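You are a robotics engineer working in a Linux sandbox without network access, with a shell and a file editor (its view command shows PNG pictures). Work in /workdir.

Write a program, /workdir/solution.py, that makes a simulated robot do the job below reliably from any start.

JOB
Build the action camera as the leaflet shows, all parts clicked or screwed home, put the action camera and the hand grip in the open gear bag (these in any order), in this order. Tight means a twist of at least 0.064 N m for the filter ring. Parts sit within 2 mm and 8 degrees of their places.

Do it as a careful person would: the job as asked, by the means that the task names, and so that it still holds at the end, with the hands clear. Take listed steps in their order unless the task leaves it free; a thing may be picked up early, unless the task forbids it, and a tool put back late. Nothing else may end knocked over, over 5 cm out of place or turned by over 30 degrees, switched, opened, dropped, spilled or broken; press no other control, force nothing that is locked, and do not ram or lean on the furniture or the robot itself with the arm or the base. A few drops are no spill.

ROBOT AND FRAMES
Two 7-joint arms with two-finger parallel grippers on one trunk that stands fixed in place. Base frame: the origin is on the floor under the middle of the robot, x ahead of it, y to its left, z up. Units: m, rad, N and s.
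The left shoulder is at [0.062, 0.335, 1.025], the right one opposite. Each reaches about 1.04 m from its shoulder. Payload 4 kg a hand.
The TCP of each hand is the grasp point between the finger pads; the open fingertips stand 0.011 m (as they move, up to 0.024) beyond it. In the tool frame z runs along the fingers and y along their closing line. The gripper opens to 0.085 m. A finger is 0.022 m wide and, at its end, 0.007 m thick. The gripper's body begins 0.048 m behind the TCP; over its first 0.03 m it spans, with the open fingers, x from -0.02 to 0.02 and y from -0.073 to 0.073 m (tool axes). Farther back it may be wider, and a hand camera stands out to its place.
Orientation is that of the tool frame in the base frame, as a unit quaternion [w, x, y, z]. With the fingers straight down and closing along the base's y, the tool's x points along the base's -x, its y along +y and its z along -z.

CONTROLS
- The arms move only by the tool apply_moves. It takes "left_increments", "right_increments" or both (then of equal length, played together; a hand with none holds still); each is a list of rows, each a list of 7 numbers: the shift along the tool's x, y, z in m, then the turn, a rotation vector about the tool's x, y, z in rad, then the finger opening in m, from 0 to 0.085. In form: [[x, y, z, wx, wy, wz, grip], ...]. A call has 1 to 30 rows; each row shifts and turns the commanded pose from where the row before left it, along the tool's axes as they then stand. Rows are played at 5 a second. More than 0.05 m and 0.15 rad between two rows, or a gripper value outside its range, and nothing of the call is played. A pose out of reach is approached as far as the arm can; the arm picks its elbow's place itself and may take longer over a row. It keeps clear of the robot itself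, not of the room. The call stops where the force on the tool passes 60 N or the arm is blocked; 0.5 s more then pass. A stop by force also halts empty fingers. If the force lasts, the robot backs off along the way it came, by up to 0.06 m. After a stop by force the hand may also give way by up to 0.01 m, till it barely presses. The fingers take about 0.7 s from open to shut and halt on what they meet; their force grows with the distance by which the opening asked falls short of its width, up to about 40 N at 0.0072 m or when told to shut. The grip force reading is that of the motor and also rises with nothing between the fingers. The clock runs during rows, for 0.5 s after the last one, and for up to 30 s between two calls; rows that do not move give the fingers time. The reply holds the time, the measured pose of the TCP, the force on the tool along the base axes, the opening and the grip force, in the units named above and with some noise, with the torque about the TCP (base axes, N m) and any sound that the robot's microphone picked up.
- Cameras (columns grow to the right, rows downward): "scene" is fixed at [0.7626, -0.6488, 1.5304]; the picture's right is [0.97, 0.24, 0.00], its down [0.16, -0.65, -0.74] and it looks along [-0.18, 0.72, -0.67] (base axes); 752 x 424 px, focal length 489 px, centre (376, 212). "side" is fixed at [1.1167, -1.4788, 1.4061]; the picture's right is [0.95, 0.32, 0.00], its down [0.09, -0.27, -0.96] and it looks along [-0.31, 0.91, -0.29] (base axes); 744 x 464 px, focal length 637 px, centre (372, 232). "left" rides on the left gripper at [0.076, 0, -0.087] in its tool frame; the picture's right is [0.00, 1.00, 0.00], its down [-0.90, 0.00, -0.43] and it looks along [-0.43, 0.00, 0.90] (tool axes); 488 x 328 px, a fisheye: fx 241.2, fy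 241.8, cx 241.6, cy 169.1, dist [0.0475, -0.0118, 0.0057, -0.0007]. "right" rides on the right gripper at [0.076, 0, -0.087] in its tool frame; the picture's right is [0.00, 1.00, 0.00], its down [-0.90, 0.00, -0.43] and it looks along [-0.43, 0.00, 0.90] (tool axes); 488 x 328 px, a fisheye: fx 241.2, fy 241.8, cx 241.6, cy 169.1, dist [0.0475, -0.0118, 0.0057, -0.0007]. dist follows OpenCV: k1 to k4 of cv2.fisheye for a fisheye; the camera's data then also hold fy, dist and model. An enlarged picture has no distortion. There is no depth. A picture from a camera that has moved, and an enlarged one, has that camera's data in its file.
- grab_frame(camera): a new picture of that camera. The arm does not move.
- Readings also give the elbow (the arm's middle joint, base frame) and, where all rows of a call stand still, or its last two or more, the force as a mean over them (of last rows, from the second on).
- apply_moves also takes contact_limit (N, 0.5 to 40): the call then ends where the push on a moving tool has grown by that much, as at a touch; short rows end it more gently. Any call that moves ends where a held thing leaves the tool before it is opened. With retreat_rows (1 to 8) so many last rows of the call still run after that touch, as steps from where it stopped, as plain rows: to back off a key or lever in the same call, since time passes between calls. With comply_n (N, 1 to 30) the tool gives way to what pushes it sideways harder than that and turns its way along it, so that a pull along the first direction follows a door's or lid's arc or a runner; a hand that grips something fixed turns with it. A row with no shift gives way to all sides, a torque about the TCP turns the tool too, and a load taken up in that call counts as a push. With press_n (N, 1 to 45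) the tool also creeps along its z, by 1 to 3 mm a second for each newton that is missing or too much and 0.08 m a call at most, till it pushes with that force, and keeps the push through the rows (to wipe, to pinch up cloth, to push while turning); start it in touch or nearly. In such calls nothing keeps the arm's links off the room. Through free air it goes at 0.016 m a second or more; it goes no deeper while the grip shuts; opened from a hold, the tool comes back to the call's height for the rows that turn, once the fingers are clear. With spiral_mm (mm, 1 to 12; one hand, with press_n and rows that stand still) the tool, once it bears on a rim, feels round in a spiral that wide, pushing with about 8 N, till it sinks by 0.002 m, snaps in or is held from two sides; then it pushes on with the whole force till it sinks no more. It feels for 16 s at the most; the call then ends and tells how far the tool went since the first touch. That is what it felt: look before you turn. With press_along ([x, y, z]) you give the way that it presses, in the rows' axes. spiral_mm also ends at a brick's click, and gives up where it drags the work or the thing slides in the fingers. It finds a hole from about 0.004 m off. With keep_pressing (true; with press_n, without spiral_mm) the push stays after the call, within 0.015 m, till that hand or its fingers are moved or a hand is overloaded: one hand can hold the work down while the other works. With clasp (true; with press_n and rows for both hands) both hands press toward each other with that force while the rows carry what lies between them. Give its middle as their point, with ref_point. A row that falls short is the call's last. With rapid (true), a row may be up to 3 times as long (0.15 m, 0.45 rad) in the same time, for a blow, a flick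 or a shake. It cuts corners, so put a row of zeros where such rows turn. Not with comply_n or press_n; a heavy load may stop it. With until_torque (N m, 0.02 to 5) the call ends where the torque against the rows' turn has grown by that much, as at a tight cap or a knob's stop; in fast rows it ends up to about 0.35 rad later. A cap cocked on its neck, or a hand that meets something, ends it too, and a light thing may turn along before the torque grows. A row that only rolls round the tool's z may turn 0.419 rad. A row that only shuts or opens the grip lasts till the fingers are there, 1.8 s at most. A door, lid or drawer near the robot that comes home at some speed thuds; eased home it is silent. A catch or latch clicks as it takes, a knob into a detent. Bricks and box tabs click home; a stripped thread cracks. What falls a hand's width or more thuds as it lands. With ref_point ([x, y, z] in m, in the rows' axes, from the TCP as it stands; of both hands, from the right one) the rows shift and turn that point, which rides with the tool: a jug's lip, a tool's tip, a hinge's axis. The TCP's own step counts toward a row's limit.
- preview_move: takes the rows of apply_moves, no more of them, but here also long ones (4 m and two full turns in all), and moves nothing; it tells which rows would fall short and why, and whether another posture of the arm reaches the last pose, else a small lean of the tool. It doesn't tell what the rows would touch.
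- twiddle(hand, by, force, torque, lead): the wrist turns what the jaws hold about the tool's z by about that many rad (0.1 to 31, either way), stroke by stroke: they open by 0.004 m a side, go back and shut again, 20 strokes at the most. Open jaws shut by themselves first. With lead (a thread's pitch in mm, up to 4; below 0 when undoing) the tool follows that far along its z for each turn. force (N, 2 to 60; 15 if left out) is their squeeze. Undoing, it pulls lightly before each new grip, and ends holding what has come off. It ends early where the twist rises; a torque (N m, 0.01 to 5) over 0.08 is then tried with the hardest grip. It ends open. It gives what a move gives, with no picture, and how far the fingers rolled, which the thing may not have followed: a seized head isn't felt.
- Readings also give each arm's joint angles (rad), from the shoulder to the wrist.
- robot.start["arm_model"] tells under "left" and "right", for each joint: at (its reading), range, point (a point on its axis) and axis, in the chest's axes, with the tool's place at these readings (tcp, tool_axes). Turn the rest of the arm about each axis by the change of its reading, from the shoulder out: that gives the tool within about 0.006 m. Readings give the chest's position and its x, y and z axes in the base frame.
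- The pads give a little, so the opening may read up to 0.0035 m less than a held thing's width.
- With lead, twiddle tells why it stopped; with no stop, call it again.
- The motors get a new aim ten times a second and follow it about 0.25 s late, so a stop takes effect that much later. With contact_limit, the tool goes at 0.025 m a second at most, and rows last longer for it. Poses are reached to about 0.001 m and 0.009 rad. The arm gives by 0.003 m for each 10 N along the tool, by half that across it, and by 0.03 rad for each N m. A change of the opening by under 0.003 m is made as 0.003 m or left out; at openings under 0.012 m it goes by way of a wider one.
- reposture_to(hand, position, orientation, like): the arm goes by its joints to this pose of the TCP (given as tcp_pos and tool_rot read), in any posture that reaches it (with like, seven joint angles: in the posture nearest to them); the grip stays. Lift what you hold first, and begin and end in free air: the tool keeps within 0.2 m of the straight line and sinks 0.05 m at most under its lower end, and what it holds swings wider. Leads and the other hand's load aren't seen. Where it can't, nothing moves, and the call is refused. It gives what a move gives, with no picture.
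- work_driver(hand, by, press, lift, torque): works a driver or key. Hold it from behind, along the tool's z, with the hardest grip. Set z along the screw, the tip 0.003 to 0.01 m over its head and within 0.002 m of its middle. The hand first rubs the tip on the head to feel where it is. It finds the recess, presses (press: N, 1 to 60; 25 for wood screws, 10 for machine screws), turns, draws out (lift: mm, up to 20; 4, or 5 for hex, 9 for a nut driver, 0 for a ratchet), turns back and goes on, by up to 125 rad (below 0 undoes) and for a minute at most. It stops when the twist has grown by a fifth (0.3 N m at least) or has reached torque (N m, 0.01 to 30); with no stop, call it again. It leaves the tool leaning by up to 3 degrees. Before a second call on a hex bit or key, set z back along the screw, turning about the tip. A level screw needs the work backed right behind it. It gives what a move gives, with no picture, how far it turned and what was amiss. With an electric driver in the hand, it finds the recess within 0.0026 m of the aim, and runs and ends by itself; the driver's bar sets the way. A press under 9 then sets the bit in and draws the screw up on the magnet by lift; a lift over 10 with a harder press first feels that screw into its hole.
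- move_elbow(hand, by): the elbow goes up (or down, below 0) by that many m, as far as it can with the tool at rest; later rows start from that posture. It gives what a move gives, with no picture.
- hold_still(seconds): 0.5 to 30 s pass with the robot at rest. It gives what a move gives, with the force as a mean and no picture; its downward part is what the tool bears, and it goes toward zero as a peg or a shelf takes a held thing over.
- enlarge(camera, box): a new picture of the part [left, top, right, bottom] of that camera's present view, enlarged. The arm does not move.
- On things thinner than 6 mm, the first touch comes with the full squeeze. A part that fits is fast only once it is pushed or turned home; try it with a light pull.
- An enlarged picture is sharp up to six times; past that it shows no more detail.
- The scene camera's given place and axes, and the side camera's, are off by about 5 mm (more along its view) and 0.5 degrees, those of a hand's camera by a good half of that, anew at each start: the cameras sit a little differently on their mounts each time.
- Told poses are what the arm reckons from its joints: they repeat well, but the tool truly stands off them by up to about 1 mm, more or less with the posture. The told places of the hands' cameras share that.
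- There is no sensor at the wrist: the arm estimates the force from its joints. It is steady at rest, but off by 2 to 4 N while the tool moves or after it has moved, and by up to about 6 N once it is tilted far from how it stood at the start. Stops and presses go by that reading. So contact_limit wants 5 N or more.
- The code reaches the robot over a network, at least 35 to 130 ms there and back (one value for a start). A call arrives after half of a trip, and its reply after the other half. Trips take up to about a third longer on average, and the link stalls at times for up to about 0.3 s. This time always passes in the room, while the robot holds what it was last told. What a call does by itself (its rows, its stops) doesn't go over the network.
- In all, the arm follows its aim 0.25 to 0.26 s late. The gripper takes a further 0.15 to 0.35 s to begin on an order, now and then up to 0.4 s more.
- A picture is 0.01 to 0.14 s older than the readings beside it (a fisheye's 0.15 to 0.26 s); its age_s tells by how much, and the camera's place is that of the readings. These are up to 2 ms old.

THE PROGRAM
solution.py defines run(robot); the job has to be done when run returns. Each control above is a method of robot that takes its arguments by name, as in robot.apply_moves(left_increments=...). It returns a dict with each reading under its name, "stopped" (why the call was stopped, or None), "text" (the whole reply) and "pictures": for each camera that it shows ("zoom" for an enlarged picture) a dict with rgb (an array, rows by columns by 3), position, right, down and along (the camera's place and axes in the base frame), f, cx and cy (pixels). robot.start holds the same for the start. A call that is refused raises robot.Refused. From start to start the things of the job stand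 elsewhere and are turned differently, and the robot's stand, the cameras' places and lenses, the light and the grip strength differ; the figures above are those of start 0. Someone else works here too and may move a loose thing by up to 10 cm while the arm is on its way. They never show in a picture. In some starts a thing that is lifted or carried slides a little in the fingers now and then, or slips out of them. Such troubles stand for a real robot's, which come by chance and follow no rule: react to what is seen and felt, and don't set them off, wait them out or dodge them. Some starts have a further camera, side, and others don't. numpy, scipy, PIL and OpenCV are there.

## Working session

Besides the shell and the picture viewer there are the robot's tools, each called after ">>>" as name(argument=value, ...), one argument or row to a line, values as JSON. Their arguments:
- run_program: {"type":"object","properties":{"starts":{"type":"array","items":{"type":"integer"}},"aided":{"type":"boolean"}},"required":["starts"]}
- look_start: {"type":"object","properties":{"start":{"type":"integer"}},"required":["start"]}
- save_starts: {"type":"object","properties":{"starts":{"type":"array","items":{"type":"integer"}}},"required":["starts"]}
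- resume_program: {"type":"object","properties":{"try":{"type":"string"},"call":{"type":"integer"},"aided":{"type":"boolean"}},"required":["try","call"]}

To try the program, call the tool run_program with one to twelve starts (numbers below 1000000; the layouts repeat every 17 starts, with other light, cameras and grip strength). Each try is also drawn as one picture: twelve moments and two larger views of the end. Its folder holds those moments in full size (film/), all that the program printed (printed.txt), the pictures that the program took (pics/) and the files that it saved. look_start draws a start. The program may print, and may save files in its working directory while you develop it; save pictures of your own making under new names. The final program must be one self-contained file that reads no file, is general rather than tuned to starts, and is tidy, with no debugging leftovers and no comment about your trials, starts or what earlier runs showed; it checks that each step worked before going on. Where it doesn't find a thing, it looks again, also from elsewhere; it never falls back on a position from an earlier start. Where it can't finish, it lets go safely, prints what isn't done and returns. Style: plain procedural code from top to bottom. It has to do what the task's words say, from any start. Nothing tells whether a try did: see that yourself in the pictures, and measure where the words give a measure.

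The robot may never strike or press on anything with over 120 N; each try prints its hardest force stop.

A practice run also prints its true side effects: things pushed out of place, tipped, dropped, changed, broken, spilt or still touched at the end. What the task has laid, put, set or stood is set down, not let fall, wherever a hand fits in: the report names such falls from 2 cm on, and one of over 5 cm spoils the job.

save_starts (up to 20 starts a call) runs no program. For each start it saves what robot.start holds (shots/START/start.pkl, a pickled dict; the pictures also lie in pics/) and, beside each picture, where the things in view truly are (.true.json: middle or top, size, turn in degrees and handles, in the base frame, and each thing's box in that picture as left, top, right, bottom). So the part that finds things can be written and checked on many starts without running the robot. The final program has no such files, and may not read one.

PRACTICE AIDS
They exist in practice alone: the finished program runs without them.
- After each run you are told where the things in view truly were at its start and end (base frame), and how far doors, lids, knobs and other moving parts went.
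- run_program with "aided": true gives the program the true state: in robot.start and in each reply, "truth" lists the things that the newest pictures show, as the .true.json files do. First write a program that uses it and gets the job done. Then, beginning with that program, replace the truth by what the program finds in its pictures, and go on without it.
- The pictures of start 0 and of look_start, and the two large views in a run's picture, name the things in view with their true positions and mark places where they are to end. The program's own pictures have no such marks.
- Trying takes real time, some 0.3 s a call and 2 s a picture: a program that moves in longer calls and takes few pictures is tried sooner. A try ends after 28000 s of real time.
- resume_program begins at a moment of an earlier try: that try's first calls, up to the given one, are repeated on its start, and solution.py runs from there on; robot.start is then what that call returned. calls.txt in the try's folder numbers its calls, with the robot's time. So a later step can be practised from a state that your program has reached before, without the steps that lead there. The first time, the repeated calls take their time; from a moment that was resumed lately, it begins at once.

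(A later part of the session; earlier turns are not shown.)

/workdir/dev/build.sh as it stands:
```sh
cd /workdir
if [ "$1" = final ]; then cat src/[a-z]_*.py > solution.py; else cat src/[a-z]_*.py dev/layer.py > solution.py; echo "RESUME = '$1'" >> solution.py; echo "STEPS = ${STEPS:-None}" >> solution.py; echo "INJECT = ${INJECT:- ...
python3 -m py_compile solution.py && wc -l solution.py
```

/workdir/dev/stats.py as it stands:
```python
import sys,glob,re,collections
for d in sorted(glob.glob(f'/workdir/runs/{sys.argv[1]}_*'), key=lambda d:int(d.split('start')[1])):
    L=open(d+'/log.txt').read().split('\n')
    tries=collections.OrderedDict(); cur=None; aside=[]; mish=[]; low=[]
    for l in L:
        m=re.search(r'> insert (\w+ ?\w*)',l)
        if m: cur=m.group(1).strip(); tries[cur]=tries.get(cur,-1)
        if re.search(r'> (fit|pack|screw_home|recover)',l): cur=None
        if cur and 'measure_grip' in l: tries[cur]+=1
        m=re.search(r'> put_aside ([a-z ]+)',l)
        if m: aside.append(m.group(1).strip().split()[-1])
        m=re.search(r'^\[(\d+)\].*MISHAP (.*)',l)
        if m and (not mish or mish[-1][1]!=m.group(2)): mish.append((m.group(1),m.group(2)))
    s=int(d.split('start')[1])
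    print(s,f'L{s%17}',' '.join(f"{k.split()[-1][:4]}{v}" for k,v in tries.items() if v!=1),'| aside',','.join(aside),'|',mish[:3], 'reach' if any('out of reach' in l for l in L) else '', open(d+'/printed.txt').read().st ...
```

>>> run_program(
  starts=[107,108,109,110,111,112,113,114,115,116,117,118],
  aided=true,
)

```text
start 107: the program ran to its end; ended at 642 s after 259 calls; force stops 0; side effects: none; picture: runs/026_start107/film.png
truly, at the start (base frame, m): action camera middle [0.443, -0.03, 0.756], turned 178.0 degrees; memory card middle [0.448, 0.079, 0.761], turned -88.0 degrees; camera battery middle [0.475, 0.127, 0.761], turned -155.0 degrees; lens module middle [0.299, 0.032, 0.764], turned -78.0 degrees; front cover middle [0.44, -0.126, 0.76], turned 154.0 degrees; filter ring middle [0.36, -0.139, 0.754], turned -88.0 degrees; lens cap middle [0.388, -0.228, 0.754], turned -111.0 degrees; shutter cap middle [0.349, -0.081, 0.753], turned 122.0 degrees; open gear bag middle [0.71, 0.185, 0.794]; hand grip middle [0.414, 0.19, 0.798], turned -123.0 degrees; small work board middle [0.407, -0.052, 0.749], turned -88.0 degrees; camera leaflet middle [0.657, -0.135, 0.873], turned -95.0 degrees
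truly, at the end (base frame, m): action camera middle [0.385, 0.035, 0.756], turned 171.0 degrees; memory card middle [0.357, 0.039, 0.765], turned 171.0 degrees; camera battery middle [0.475, 0.127, 0.761], turned -155.0 degrees; lens module middle [0.299, 0.032, 0.764], turned -78.0 degrees; front cover middle [0.44, -0.126, 0.76], turned 154.0 degrees; filter ring middle [0.36, -0.138, 0.754], turned -88.0 degrees; lens cap middle [0.388, -0.228, 0.754], turned -111.0 degrees; shutter cap middle [0.349, -0.081, 0.753], turned 122.0 degrees; open gear bag middle [0.71, 0.185, 0.794]; hand grip middle [0.414, 0.191, 0.798], turned -123.0 degrees
truly, parts that move: cabin door lever turns from 0 (shut) to 40 (open) degrees: -0 at the start, -0 to -0 on the way, -0 at the end
INJECT memory card <400.9,-43.4,778.7 y170.6 t0.5>
memory card: the memory card slipped out of the fingers
INJECT memory card <499.5,-106.0,777.2 y87.6 t56.9>
memory card: the memory card slipped out of the fingers
done
calls 259 pics 72 time 642.1 cpu 112 rss 260

start 108: the program ran to its end; ended at 443 s after 202 calls; force stops 0; side effects: none; picture: runs/026_start108/film.png
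truly, at the start (base frame, m): action camera middle [0.648, -0.139, 0.756], turned 45.0 degrees; memory card middle [0.612, 0.019, 0.761], turned -44.0 degrees; camera battery middle [0.46, 0.047, 0.758], turned 77.0 degrees; lens module middle [0.551, -0.096, 0.767], turned -76.0 degrees; front cover middle [0.788, -0.166, 0.76], turned -44.0 degrees; filter ring middle [0.7, -0.199, 0.754], turned -44.0 degrees; lens cap middle [0.766, -0.263, 0.754], turned -44.0 degrees; shutter cap middle [0.678, -0.068, 0.753], turned 135.0 degrees; open gear bag middle [0.725, 0.28, 0.794]; hand grip middle [0.537, 0.049, 0.798], turned 30.0 degrees
truly, at the end (base frame, m): action camera middle [0.618, -0.053, 0.756], turned 30.0 degrees; memory card middle [0.643, -0.039, 0.765], turned -150.0 degrees; camera battery middle [0.459, 0.048, 0.758], turned 77.0 degrees; lens module middle [0.55, -0.096, 0.767], turned -76.0 degrees; front cover middle [0.787, -0.166, 0.76], turned -44.0 degrees; filter ring middle [0.7, -0.199, 0.754], turned -44.0 degrees; lens cap middle [0.766, -0.263, 0.754], turned -44.0 degrees; shutter cap middle [0.678, -0.068, 0.753], turned 135.0 degrees; open gear bag middle [0.725, 0.28, 0.794]; hand grip middle [0.537, 0.05, 0.798], turned 30.0 degrees; cabin door lever middle [0.679, 0.624, 1.021], turned to -0.0 degrees (shut 0.0, open 40.0)
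truly, parts that move: cabin door lever turns from 0 (shut) to 40 (open) degrees: -0 at the start, -0 to -0 on the way, -0 at the end
INJECT memory card <619.3,4.9,773.3 y86.4 t0.2>
memory card: the memory card slipped out of the fingers
done
calls 202 pics 52 time 442.5 cpu 79 rss 250

start 109: the program ran to its end; ended at 483 s after 244 calls; force stops 0; side effects: none; picture: runs/026_start109/film.png
truly, at the start (base frame, m): action camera middle [0.359, 0.015, 0.756], turned 168.0 degrees; memory card middle [0.445, 0.08, 0.761], turned -90.0 degrees; camera battery middle [0.566, 0.174, 0.752], turned -45.0 degrees; lens module middle [0.493, -0.201, 0.767], turned -177.0 degrees; front cover middle [0.435, -0.175, 0.76], turned -90.0 degrees; filter ring middle [0.337, -0.131, 0.754], turned -7.0 degrees; lens cap middle [0.35, -0.227, 0.754], turned -90.0 degrees; shutter cap middle [0.415, -0.04, 0.753], turned -131.0 degrees; open gear bag middle [0.71, 0.185, 0.794]; hand grip middle [0.423, 0.259, 0.757], turned 1.0 degrees; small work board middle [0.4, -0.05, 0.749], turned -90.0 degrees; camera leaflet middle [0.669, -0.114, 0.873], turned -90.0 degrees
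truly, at the end (base frame, m): action camera middle [0.36, 0.016, 0.756], turned 167.0 degrees; memory card middle [0.332, 0.023, 0.765], turned -13.0 degrees; camera battery middle [0.566, 0.174, 0.752], turned -45.0 degrees; lens module middle [0.493, -0.201, 0.767], turned -177.0 degrees; front cover middle [0.435, -0.175, 0.76], turned -90.0 degrees; filter ring middle [0.337, -0.131, 0.754], turned -7.0 degrees; lens cap middle [0.35, -0.227, 0.754], turned -90.0 degrees; shutter cap middle [0.415, -0.04, 0.753], turned -131.0 degrees; open gear bag middle [0.71, 0.185, 0.794]; hand grip middle [0.423, 0.259, 0.757], turned 1.0 degrees
truly, parts that move: cabin door lever turns from 0 (shut) to 40 (open) degrees: -0 at the start, -0 to -0 on the way, -0 at the end
INJECT memory card <439.1,67.0,772.1 y-82.9 t0.2>
memory card: the memory card slipped out of the fingers
INJECT memory card <416.9,-49.0,774.5 y-40.8 t0.2>
memory card: the memory card slipped out of the fingers
done
calls 244 pics 67 time 482.6 cpu 99 rss 249

start 110: the program ran to its end; ended at 437 s after 188 calls; force stops 0; side effects: none; picture: runs/026_start110/film.png
truly, at the start (base frame, m): action camera middle [0.668, -0.1, 0.756], turned -72.0 degrees; memory card middle [0.612, 0.018, 0.761], turned -45.0 degrees; camera battery middle [0.489, 0.052, 0.761], turned -58.0 degrees; lens module middle [0.599, -0.186, 0.764], turned 52.0 degrees; front cover middle [0.785, -0.17, 0.76], turned -45.0 degrees; filter ring middle [0.706, -0.173, 0.754], turned 120.0 degrees; lens cap middle [0.762, -0.267, 0.754], turned -45.0 degrees; shutter cap middle [0.707, -0.239, 0.753], turned 13.0 degrees; open gear bag middle [0.725, 0.28, 0.794]; hand grip middle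 [0.474, -0.108, 0.789], turned -17.0 degrees
truly, at the end (base frame, m): action camera middle [0.615, -0.078, 0.756], turned -59.0 degrees; memory card middle [0.63, -0.103, 0.765], turned 120.0 degrees; camera battery middle [0.489, 0.052, 0.761], turned -58.0 degrees; lens module middle [0.599, -0.186, 0.763], turned 51.0 degrees; front cover middle [0.785, -0.17, 0.76], turned -45.0 degrees; filter ring middle [0.706, -0.173, 0.754], turned 120.0 degrees; lens cap middle [0.762, -0.267, 0.754], turned -45.0 degrees; shutter cap middle [0.707, -0.239, 0.753], turned 13.0 degrees; open gear bag middle [0.725, 0.28, 0.794]; hand grip middle [0.474, -0.108, 0.789], turned -17.0 degrees; cabin door lever middle [0.679, 0.624, 1.021], turned to -0.0 degrees (shut 0.0, open 40.0)
truly, parts that move: cabin door lever turns from 0 (shut) to 40 (open) degrees: -0 at the start, -0 to -0 on the way, -0 at the end
INJECT memory card <648.9,-18.2,774.4 y131.5 t0.1>
memory card: the memory card slipped out of the fingers
INJECT memory card <616.2,-111.8,805.6 y120.3 t0.2>
memory card: the memory card slipped out of the fingers
done
calls 188 pics 51 time 436.6 cpu 85 rss 263

start 111: the program ran to its end; ended at 438 s after 208 calls; force stops 0; side effects: none; picture: runs/026_start111/film.png
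truly, at the start (base frame, m): action camera middle [0.575, -0.042, 0.756], turned -101.0 degrees; memory card middle [0.541, 0.018, 0.761], turned -45.0 degrees; camera battery middle [0.528, 0.128, 0.756], turned 139.0 degrees; lens module middle [0.519, -0.151, 0.767], turned -67.0 degrees; front cover middle [0.714, -0.17, 0.76], turned -45.0 degrees; filter ring middle [0.588, -0.18, 0.754], turned 83.0 degrees; lens cap middle [0.691, -0.267, 0.754], turned -45.0 degrees; shutter cap middle [0.626, -0.121, 0.753], turned -26.0 degrees; open gear bag middle [0.654, 0.28, 0.794]; hand grip middle [0.524, 0.06, 0.798], turned 81.0 degrees
truly, at the end (base frame, m): action camera middle [0.576, -0.042, 0.756], turned -100.0 degrees; memory card middle [0.571, -0.071, 0.765], turned -100.0 degrees; camera battery middle [0.528, 0.128, 0.756], turned 139.0 degrees; lens module middle [0.519, -0.151, 0.767], turned -67.0 degrees; front cover middle [0.714, -0.17, 0.76], turned -45.0 degrees; filter ring middle [0.588, -0.18, 0.754], turned 83.0 degrees; lens cap middle [0.691, -0.266, 0.754], turned -45.0 degrees; shutter cap middle [0.626, -0.121, 0.753], turned -26.0 degrees; open gear bag middle [0.654, 0.28, 0.794]; hand grip middle [0.425, 0.002, 0.798], turned 86.0 degrees; cabin door lever middle [0.608, 0.624, 1.021], turned to -0.0 degrees (shut 0.0, open 40.0); cabin door middle [0.404, 0.828, 0.999], turned to 0.0 degrees (shut 0.0, open 100.0)
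truly, parts that move: cabin door lever turns from 0 (shut) to 40 (open) degrees: -0 at the start, -0 to -0 on the way, -0 at the end; cabin door turns from 0 (shut) to 100 (open) degrees: 0 at the start, 0 to 0 on the way, 0 at the end
INJECT memory card <553.7,-67.5,804.0 y79.6 t0.1>
memory card: the memory card slipped out of the fingers
done
calls 208 pics 59 time 438.3 cpu 79 rss 263

start 112: the program ran to its end; ended at 260 s after 114 calls; force stops 0; side effects: none; picture: runs/026_start112/film.png
truly, at the start (base frame, m): action camera middle [0.446, -0.054, 0.756], turned 122.0 degrees; memory card middle [0.545, 0.08, 0.761], turned -90.0 degrees; camera battery middle [0.349, 0.092, 0.752], turned -150.0 degrees; lens module middle [0.575, 0.02, 0.767], turned 24.0 degrees; front cover middle [0.535, -0.175, 0.76], turned -90.0 degrees; filter ring middle [0.475, -0.162, 0.754], turned -136.0 degrees; lens cap middle [0.465, -0.234, 0.754], turned 17.0 degrees; shutter cap middle [0.532, -0.045, 0.753], turned 151.0 degrees; open gear bag middle [0.81, 0.185, 0.794]; hand grip middle [0.458, 0.221, 0.789], turned -173.0 degrees; small work board middle [0.5, -0.05, 0.749], turned -90.0 degrees
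truly, at the end (base frame, m): action camera middle [0.478, 0.017, 0.756], turned 30.0 degrees; memory card middle [0.503, 0.032, 0.765], turned 30.0 degrees; camera battery middle [0.349, 0.092, 0.752], turned -150.0 degrees; lens module middle [0.575, 0.02, 0.767], turned 24.0 degrees; front cover middle [0.535, -0.175, 0.76], turned -90.0 degrees; filter ring middle [0.475, -0.162, 0.754], turned -136.0 degrees; lens cap middle [0.465, -0.234, 0.754], turned 17.0 degrees; shutter cap middle [0.532, -0.045, 0.753], turned 151.0 degrees; open gear bag middle [0.81, 0.185, 0.794]; hand grip middle [0.458, 0.221, 0.789], turned -173.0 degrees
INJECT memory card <526.9,73.0,769.3 y69.7 t0.2>
memory card: the memory card slipped out of the fingers
done
calls 114 pics 31 time 259.5 cpu 57 rss 246

start 113: the program ran to its end; ended at 518 s after 226 calls; force stops 0; side effects: none; picture: runs/026_start113/film.png
truly, at the start (base frame, m): action camera middle [0.652, -0.044, 0.756], turned -45.0 degrees; memory card middle [0.606, 0.094, 0.761], turned -45.0 degrees; camera battery middle [0.664, 0.13, 0.747], turned 37.0 degrees; lens module middle [0.685, 0.013, 0.767], turned -37.0 degrees; front cover middle [0.779, -0.093, 0.76], turned -45.0 degrees; filter ring middle [0.699, -0.098, 0.754], turned -18.0 degrees; lens cap middle [0.756, -0.19, 0.754], turned -45.0 degrees; shutter cap middle [0.747, -0.142, 0.753], turned -166.0 degrees; open gear bag middle [0.725, 0.35, 0.794]; hand grip middle [0.584, 0.129, 0.798], turned 146.0 degrees
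truly, at the end (base frame, m): action camera middle [0.583, 0.0, 0.756], turned -60.0 degrees; memory card middle [0.598, -0.025, 0.765], turned -60.0 degrees; camera battery middle [0.664, 0.13, 0.747], turned 37.0 degrees; lens module middle [0.685, 0.013, 0.767], turned -37.0 degrees; front cover middle [0.779, -0.094, 0.76], turned -45.0 degrees; filter ring middle [0.699, -0.098, 0.754], turned -18.0 degrees; lens cap middle [0.756, -0.19, 0.754], turned -45.0 degrees; shutter cap middle [0.747, -0.142, 0.753], turned -166.0 degrees; open gear bag middle [0.725, 0.35, 0.794]; hand grip middle [0.491, 0.083, 0.798], turned 139.0 degrees
memory card: the hand grip slipped out of the fingers
INJECT memory card <624.5,71.9,769.9 y132.8 t0.4>
memory card: the memory card slipped out of the fingers
done
calls 226 pics 60 time 517.8 cpu 97 rss 252

start 114: the program ran to its end; ended at 264 s after 119 calls; force stops 0; side effects: none; picture: runs/026_start114/film.png
truly, at the start (base frame, m): action camera middle [0.575, -0.159, 0.756], turned -85.0 degrees; memory card middle [0.541, 0.018, 0.761], turned -45.0 degrees; camera battery middle [0.334, 0.013, 0.752], turned -71.0 degrees; lens module middle [0.689, -0.07, 0.767], turned 80.0 degrees; front cover middle [0.753, -0.22, 0.76], turned 120.0 degrees; filter ring middle [0.587, -0.041, 0.754], turned -153.0 degrees; lens cap middle [0.691, -0.267, 0.754], turned -45.0 degrees; shutter cap middle [0.648, -0.178, 0.753], turned -77.0 degrees; open gear bag middle [0.654, 0.28, 0.794]; hand grip middle [0.435, -0.071, 0.798], turned -159.0 degrees
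truly, at the end (base frame, m): action camera middle [0.591, -0.126, 0.756], turned -150.0 degrees; memory card middle [0.566, -0.141, 0.765], turned -150.0 degrees; camera battery middle [0.334, 0.013, 0.752], turned -71.0 degrees; lens module middle [0.689, -0.07, 0.767], turned 80.0 degrees; front cover middle [0.753, -0.22, 0.76], turned 120.0 degrees; filter ring middle [0.587, -0.041, 0.754], turned -153.0 degrees; lens cap middle [0.691, -0.267, 0.754], turned -45.0 degrees; shutter cap middle [0.648, -0.178, 0.753], turned -77.0 degrees; open gear bag middle [0.654, 0.28, 0.794]; hand grip middle [0.435, -0.071, 0.798], turned -159.0 degrees; cabin door lever middle [0.608, 0.624, 1.021], turned to -0.0 degrees (shut 0.0, open 40.0); cabin door middle [0.404, 0.828, 0.999], turned to 0.0 degrees (shut 0.0, open 100.0)
truly, parts that move: cabin door lever turns from 0 (shut) to 40 (open) degrees: -0 at the start, -0 to -0 on the way, -0 at the end; cabin door turns from 0 (shut) to 100 (open) degrees: 0 at the start, 0 to 0 on the way, 0 at the end
INJECT memory card <550.3,-33.8,771.0 y93.0 t0.3>
memory card: the memory card slipped out of the fingers
done
calls 119 pics 31 time 264.0 cpu 53 rss 236

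start 115: the program ran to its end; ended at 249 s after 115 calls; force stops 0; side effects: none; picture: runs/026_start115/film.png
truly, at the start (base frame, m): action camera middle [0.652, -0.055, 0.756], turned -138.0 degrees; memory card middle [0.576, 0.053, 0.761], turned -45.0 degrees; camera battery middle [0.667, 0.124, 0.752], turned -100.0 degrees; lens module middle [0.52, -0.078, 0.767], turned -72.0 degrees; front cover middle [0.75, -0.134, 0.76], turned -45.0 degrees; filter ring middle [0.661, -0.166, 0.754], turned -45.0 degrees; lens cap middle [0.726, -0.231, 0.754], turned -45.0 degrees; shutter cap middle [0.687, -0.213, 0.753], turned -128.0 degrees; open gear bag middle [0.69, 0.315, 0.794]; hand grip middle [0.457, 0.05, 0.798], turned -78.0 degrees
truly, at the end (base frame, m): action camera middle [0.613, -0.034, 0.756], turned -150.0 degrees; memory card middle [0.588, -0.049, 0.765], turned -150.0 degrees; camera battery middle [0.667, 0.124, 0.752], turned -100.0 degrees; lens module middle [0.52, -0.078, 0.767], turned -72.0 degrees; front cover middle [0.75, -0.134, 0.76], turned -45.0 degrees; filter ring middle [0.661, -0.166, 0.754], turned -45.0 degrees; lens cap middle [0.726, -0.231, 0.754], turned -45.0 degrees; shutter cap middle [0.687, -0.213, 0.753], turned -128.0 degrees; open gear bag middle [0.69, 0.315, 0.794]; hand grip middle [0.458, 0.05, 0.798], turned -78.0 degrees; cabin door lever middle [0.644, 0.66, 1.021], turned to -0.0 degrees (shut 0.0, open 40.0)
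truly, parts that move: cabin door lever turns from 0 (shut) to 40 (open) degrees: -0 at the start, -0 to -0 on the way, -0 at the end
INJECT memory card <575.6,18.3,770.5 y85.6 t0.2>
memory card: the memory card slipped out of the fingers
done
calls 115 pics 31 time 248.9 cpu 52 rss 237

start 116: the program ran to its end; ended at 774 s after 344 calls; force stops 0; side effects: none; picture: runs/026_start116/film.png
truly, at the start (base frame, m): action camera middle [0.682, -0.066, 0.756], turned -61.0 degrees; memory card middle [0.576, 0.053, 0.761], turned -45.0 degrees; camera battery middle [0.507, 0.206, 0.752], turned 124.0 degrees; lens module middle [0.647, 0.03, 0.767], turned -136.0 degrees; front cover middle [0.75, -0.134, 0.76], turned -45.0 degrees; filter ring middle [0.661, -0.166, 0.754], turned -45.0 degrees; lens cap middle [0.711, -0.219, 0.754], turned -145.0 degrees; shutter cap middle [0.62, 0.002, 0.753], turned 142.0 degrees; open gear bag middle [0.69, 0.315, 0.794]; hand grip middle [0.52, 0.057, 0.798], turned -77.0 degrees
truly, at the end (base frame, m): action camera middle [0.618, -0.083, 0.756], turned 30.0 degrees; memory card middle [0.643, -0.069, 0.765], turned -150.0 degrees; camera battery middle [0.507, 0.206, 0.752], turned 124.0 degrees; lens module middle [0.647, 0.03, 0.767], turned -136.0 degrees; front cover middle [0.749, -0.134, 0.76], turned -45.0 degrees; filter ring middle [0.661, -0.166, 0.754], turned -45.0 degrees; lens cap middle [0.711, -0.219, 0.754], turned -145.0 degrees; shutter cap middle [0.544, -0.056, 0.753], turned 127.0 degrees; open gear bag middle [0.69, 0.315, 0.794]; hand grip middle [0.46, 0.039, 0.798], turned -94.0 degrees; cabin door lever middle [0.644, 0.66, 1.021], turned to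 -0.0 degrees (shut 0.0, open 40.0)
truly, parts that move: cabin door lever turns from 0 (shut) to 40 (open) degrees: -0 at the start, -0 to -0 on the way, -0 at the end
INJECT memory card <582.6,24.4,769.9 y106.8 t0.2>
memory card: the memory card slipped out of the fingers
INJECT memory card <595.4,6.7,769.5 y-94.4 t0.3>
memory card: the memory card slipped out of the fingers
memory card: the memory card can't be got at
done
calls 344 pics 100 time 774.1 cpu 162 rss 259

start 117: the program ran to its end; ended at 322 s after 143 calls; force stops 0; side effects: none; picture: runs/026_start117/film.png
truly, at the start (base frame, m): action camera middle [0.544, -0.144, 0.756], turned 59.0 degrees; memory card middle [0.576, -0.018, 0.761], turned -45.0 degrees; camera battery middle [0.419, -0.095, 0.752], turned 73.0 degrees; lens module middle [0.677, -0.116, 0.767], turned 69.0 degrees; front cover middle [0.728, -0.197, 0.76], turned 59.0 degrees; filter ring middle [0.661, -0.237, 0.754], turned -45.0 degrees; lens cap middle [0.746, -0.299, 0.754], turned -103.0 degrees; shutter cap middle [0.617, -0.127, 0.753], turned -38.0 degrees; open gear bag middle [0.69, 0.244, 0.794]; hand grip middle [0.505, 0.107, 0.789], turned 81.0 degrees; small work board middle [0.636, -0.141, 0.749], turned -45.0 degrees
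truly, at the end (base frame, m): action camera middle [0.484, -0.03, 0.756], turned 30.0 degrees; memory card middle [0.51, -0.015, 0.765], turned 30.0 degrees; camera battery middle [0.419, -0.095, 0.752], turned 73.0 degrees; lens module middle [0.677, -0.116, 0.767], turned 69.0 degrees; front cover middle [0.727, -0.197, 0.76], turned 59.0 degrees; filter ring middle [0.661, -0.237, 0.754], turned -45.0 degrees; lens cap middle [0.746, -0.299, 0.754], turned -103.0 degrees; shutter cap middle [0.617, -0.127, 0.753], turned -38.0 degrees; open gear bag middle [0.69, 0.244, 0.794]; hand grip middle [0.505, 0.107, 0.789], turned 81.0 degrees; cabin door lever middle [0.644, 0.589, 1.021], turned to -0.0 degrees (shut 0.0, open 40.0); cabin door middle [0.439, 0.793, 0.999], turned to 0.0 degrees (shut 0.0, open 100.0)
truly, parts that move: cabin door lever turns from 0 (shut) to 40 (open) degrees: -0 at the start, -0 to -0 on the way, -0 at the end; cabin door turns from 0 (shut) to 100 (open) degrees: 0 at the start, 0 to 0 on the way, 0 at the end
INJECT memory card <576.7,-18.0,770.2 y134.7 t0.3>
memory card: the memory card slipped out of the fingers
INJECT memory card <532.9,-1.3,774.6 y-100.7 t0.3>
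memory card: the memory card slipped out of the fingers
done
calls 143 pics 40 time 321.6 cpu 77 rss 253

start 118: the program ran to its end; ended at 260 s after 118 calls; force stops 0; side effects: none; picture: runs/026_start118/film.png
truly, at the start (base frame, m): action camera middle [0.547, -0.073, 0.756], turned -175.0 degrees; memory card middle [0.576, 0.053, 0.761], turned -45.0 degrees; camera battery middle [0.387, -0.012, 0.752], turned -96.0 degrees; lens module middle [0.67, -0.006, 0.767], turned -111.0 degrees; front cover middle [0.718, -0.109, 0.76], turned 140.0 degrees; filter ring middle [0.654, -0.179, 0.754], turned -104.0 degrees; lens cap middle [0.726, -0.231, 0.754], turned -45.0 degrees; shutter cap middle [0.739, -0.189, 0.753], turned 35.0 degrees; open gear bag middle [0.69, 0.315, 0.794]; hand grip middle [0.412, 0.101, 0.789], turned 147.0 degrees
truly, at the end (base frame, m): action camera middle [0.577, -0.041, 0.756], turned -150.0 degrees; memory card middle [0.552, -0.055, 0.765], turned -150.0 degrees; camera battery middle [0.387, -0.012, 0.752], turned -96.0 degrees; lens module middle [0.67, -0.006, 0.767], turned -111.0 degrees; front cover middle [0.718, -0.109, 0.76], turned 140.0 degrees; filter ring middle [0.654, -0.179, 0.754], turned -104.0 degrees; lens cap middle [0.726, -0.231, 0.754], turned -45.0 degrees; shutter cap middle [0.739, -0.189, 0.753], turned 35.0 degrees; open gear bag middle [0.69, 0.315, 0.794]; hand grip middle [0.412, 0.101, 0.789], turned 147.0 degrees; cabin door lever middle [0.644, 0.66, 1.021], turned to -0.0 degrees (shut 0.0, open 40.0)
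truly, parts that move: cabin door lever turns from 0 (shut) to 40 (open) degrees: -0 at the start, -0 to -0 on the way, -0 at the end
INJECT memory card <545.0,1.5,772.9 y65.2 t0.4>
memory card: the memory card slipped out of the fingers
done
calls 118 pics 31 time 260.2 cpu 55 rss 238
```

```bash
cd /workdir; ls runs | tail -13 | tr '\n' ' '; python3 dev/stats.py 026 | cut -c1-220; INJECT="{'memory card':0.15,'body':0.35,'hand grip':0.45,'*':0.3}" sh dev/build.sh; tail -3 solution.py
```

```text
025_start99 026_start107 026_start108 026_start109 026_start110 026_start111 026_start112 026_start113 026_start114 026_start115 026_start116 026_start117 026_start118 107 L5  | aside card,card,card,card | [('59', 'the memory card slipped out of the fingers')]  done
108 L6  | aside body,card,card | [('71', 'the memory card slipped out of the fingers')] reach done
109 L7 card2 | aside card,card | [('59', 'the memory card slipped out of the fingers')]  done
110 L8 card2 | aside body,card | [('71', 'the memory card slipped out of the fingers')]  done
111 L9 card2 | aside grip,card,card | [('80', 'the memory card slipped out of the fingers')]  done
112 L10  | aside body | [('71', 'the memory card slipped out of the fingers')]  done
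113 L11  | aside body,grip,card,card | [('75', 'the hand grip slipped out of the fingers'), ('102', 'the memory card slipped out of the fingers')]  done
114 L12  | aside body | [('71', 'the memory card slipped out of the fingers')]  done
115 L13  | aside body | [('71', 'the memory card slipped out of the fingers')]  done
116 L14  | aside body,grip,card,cap,cap,cap,card,card | [('94', 'the memory card slipped out of the fingers'), ('233', "the memory card can't be got at")]  done
117 L15  | aside body | [('71', 'the memory card slipped out of the fingers')]  done
118 L16  | aside body | [('75', 'the memory card slipped out of the fingers')]  done
1913 solution.py
RESUME = ''
STEPS = None
INJECT = {'memory card':0.15,'body':0.35,'hand grip':0.45,'*':0.3}
```

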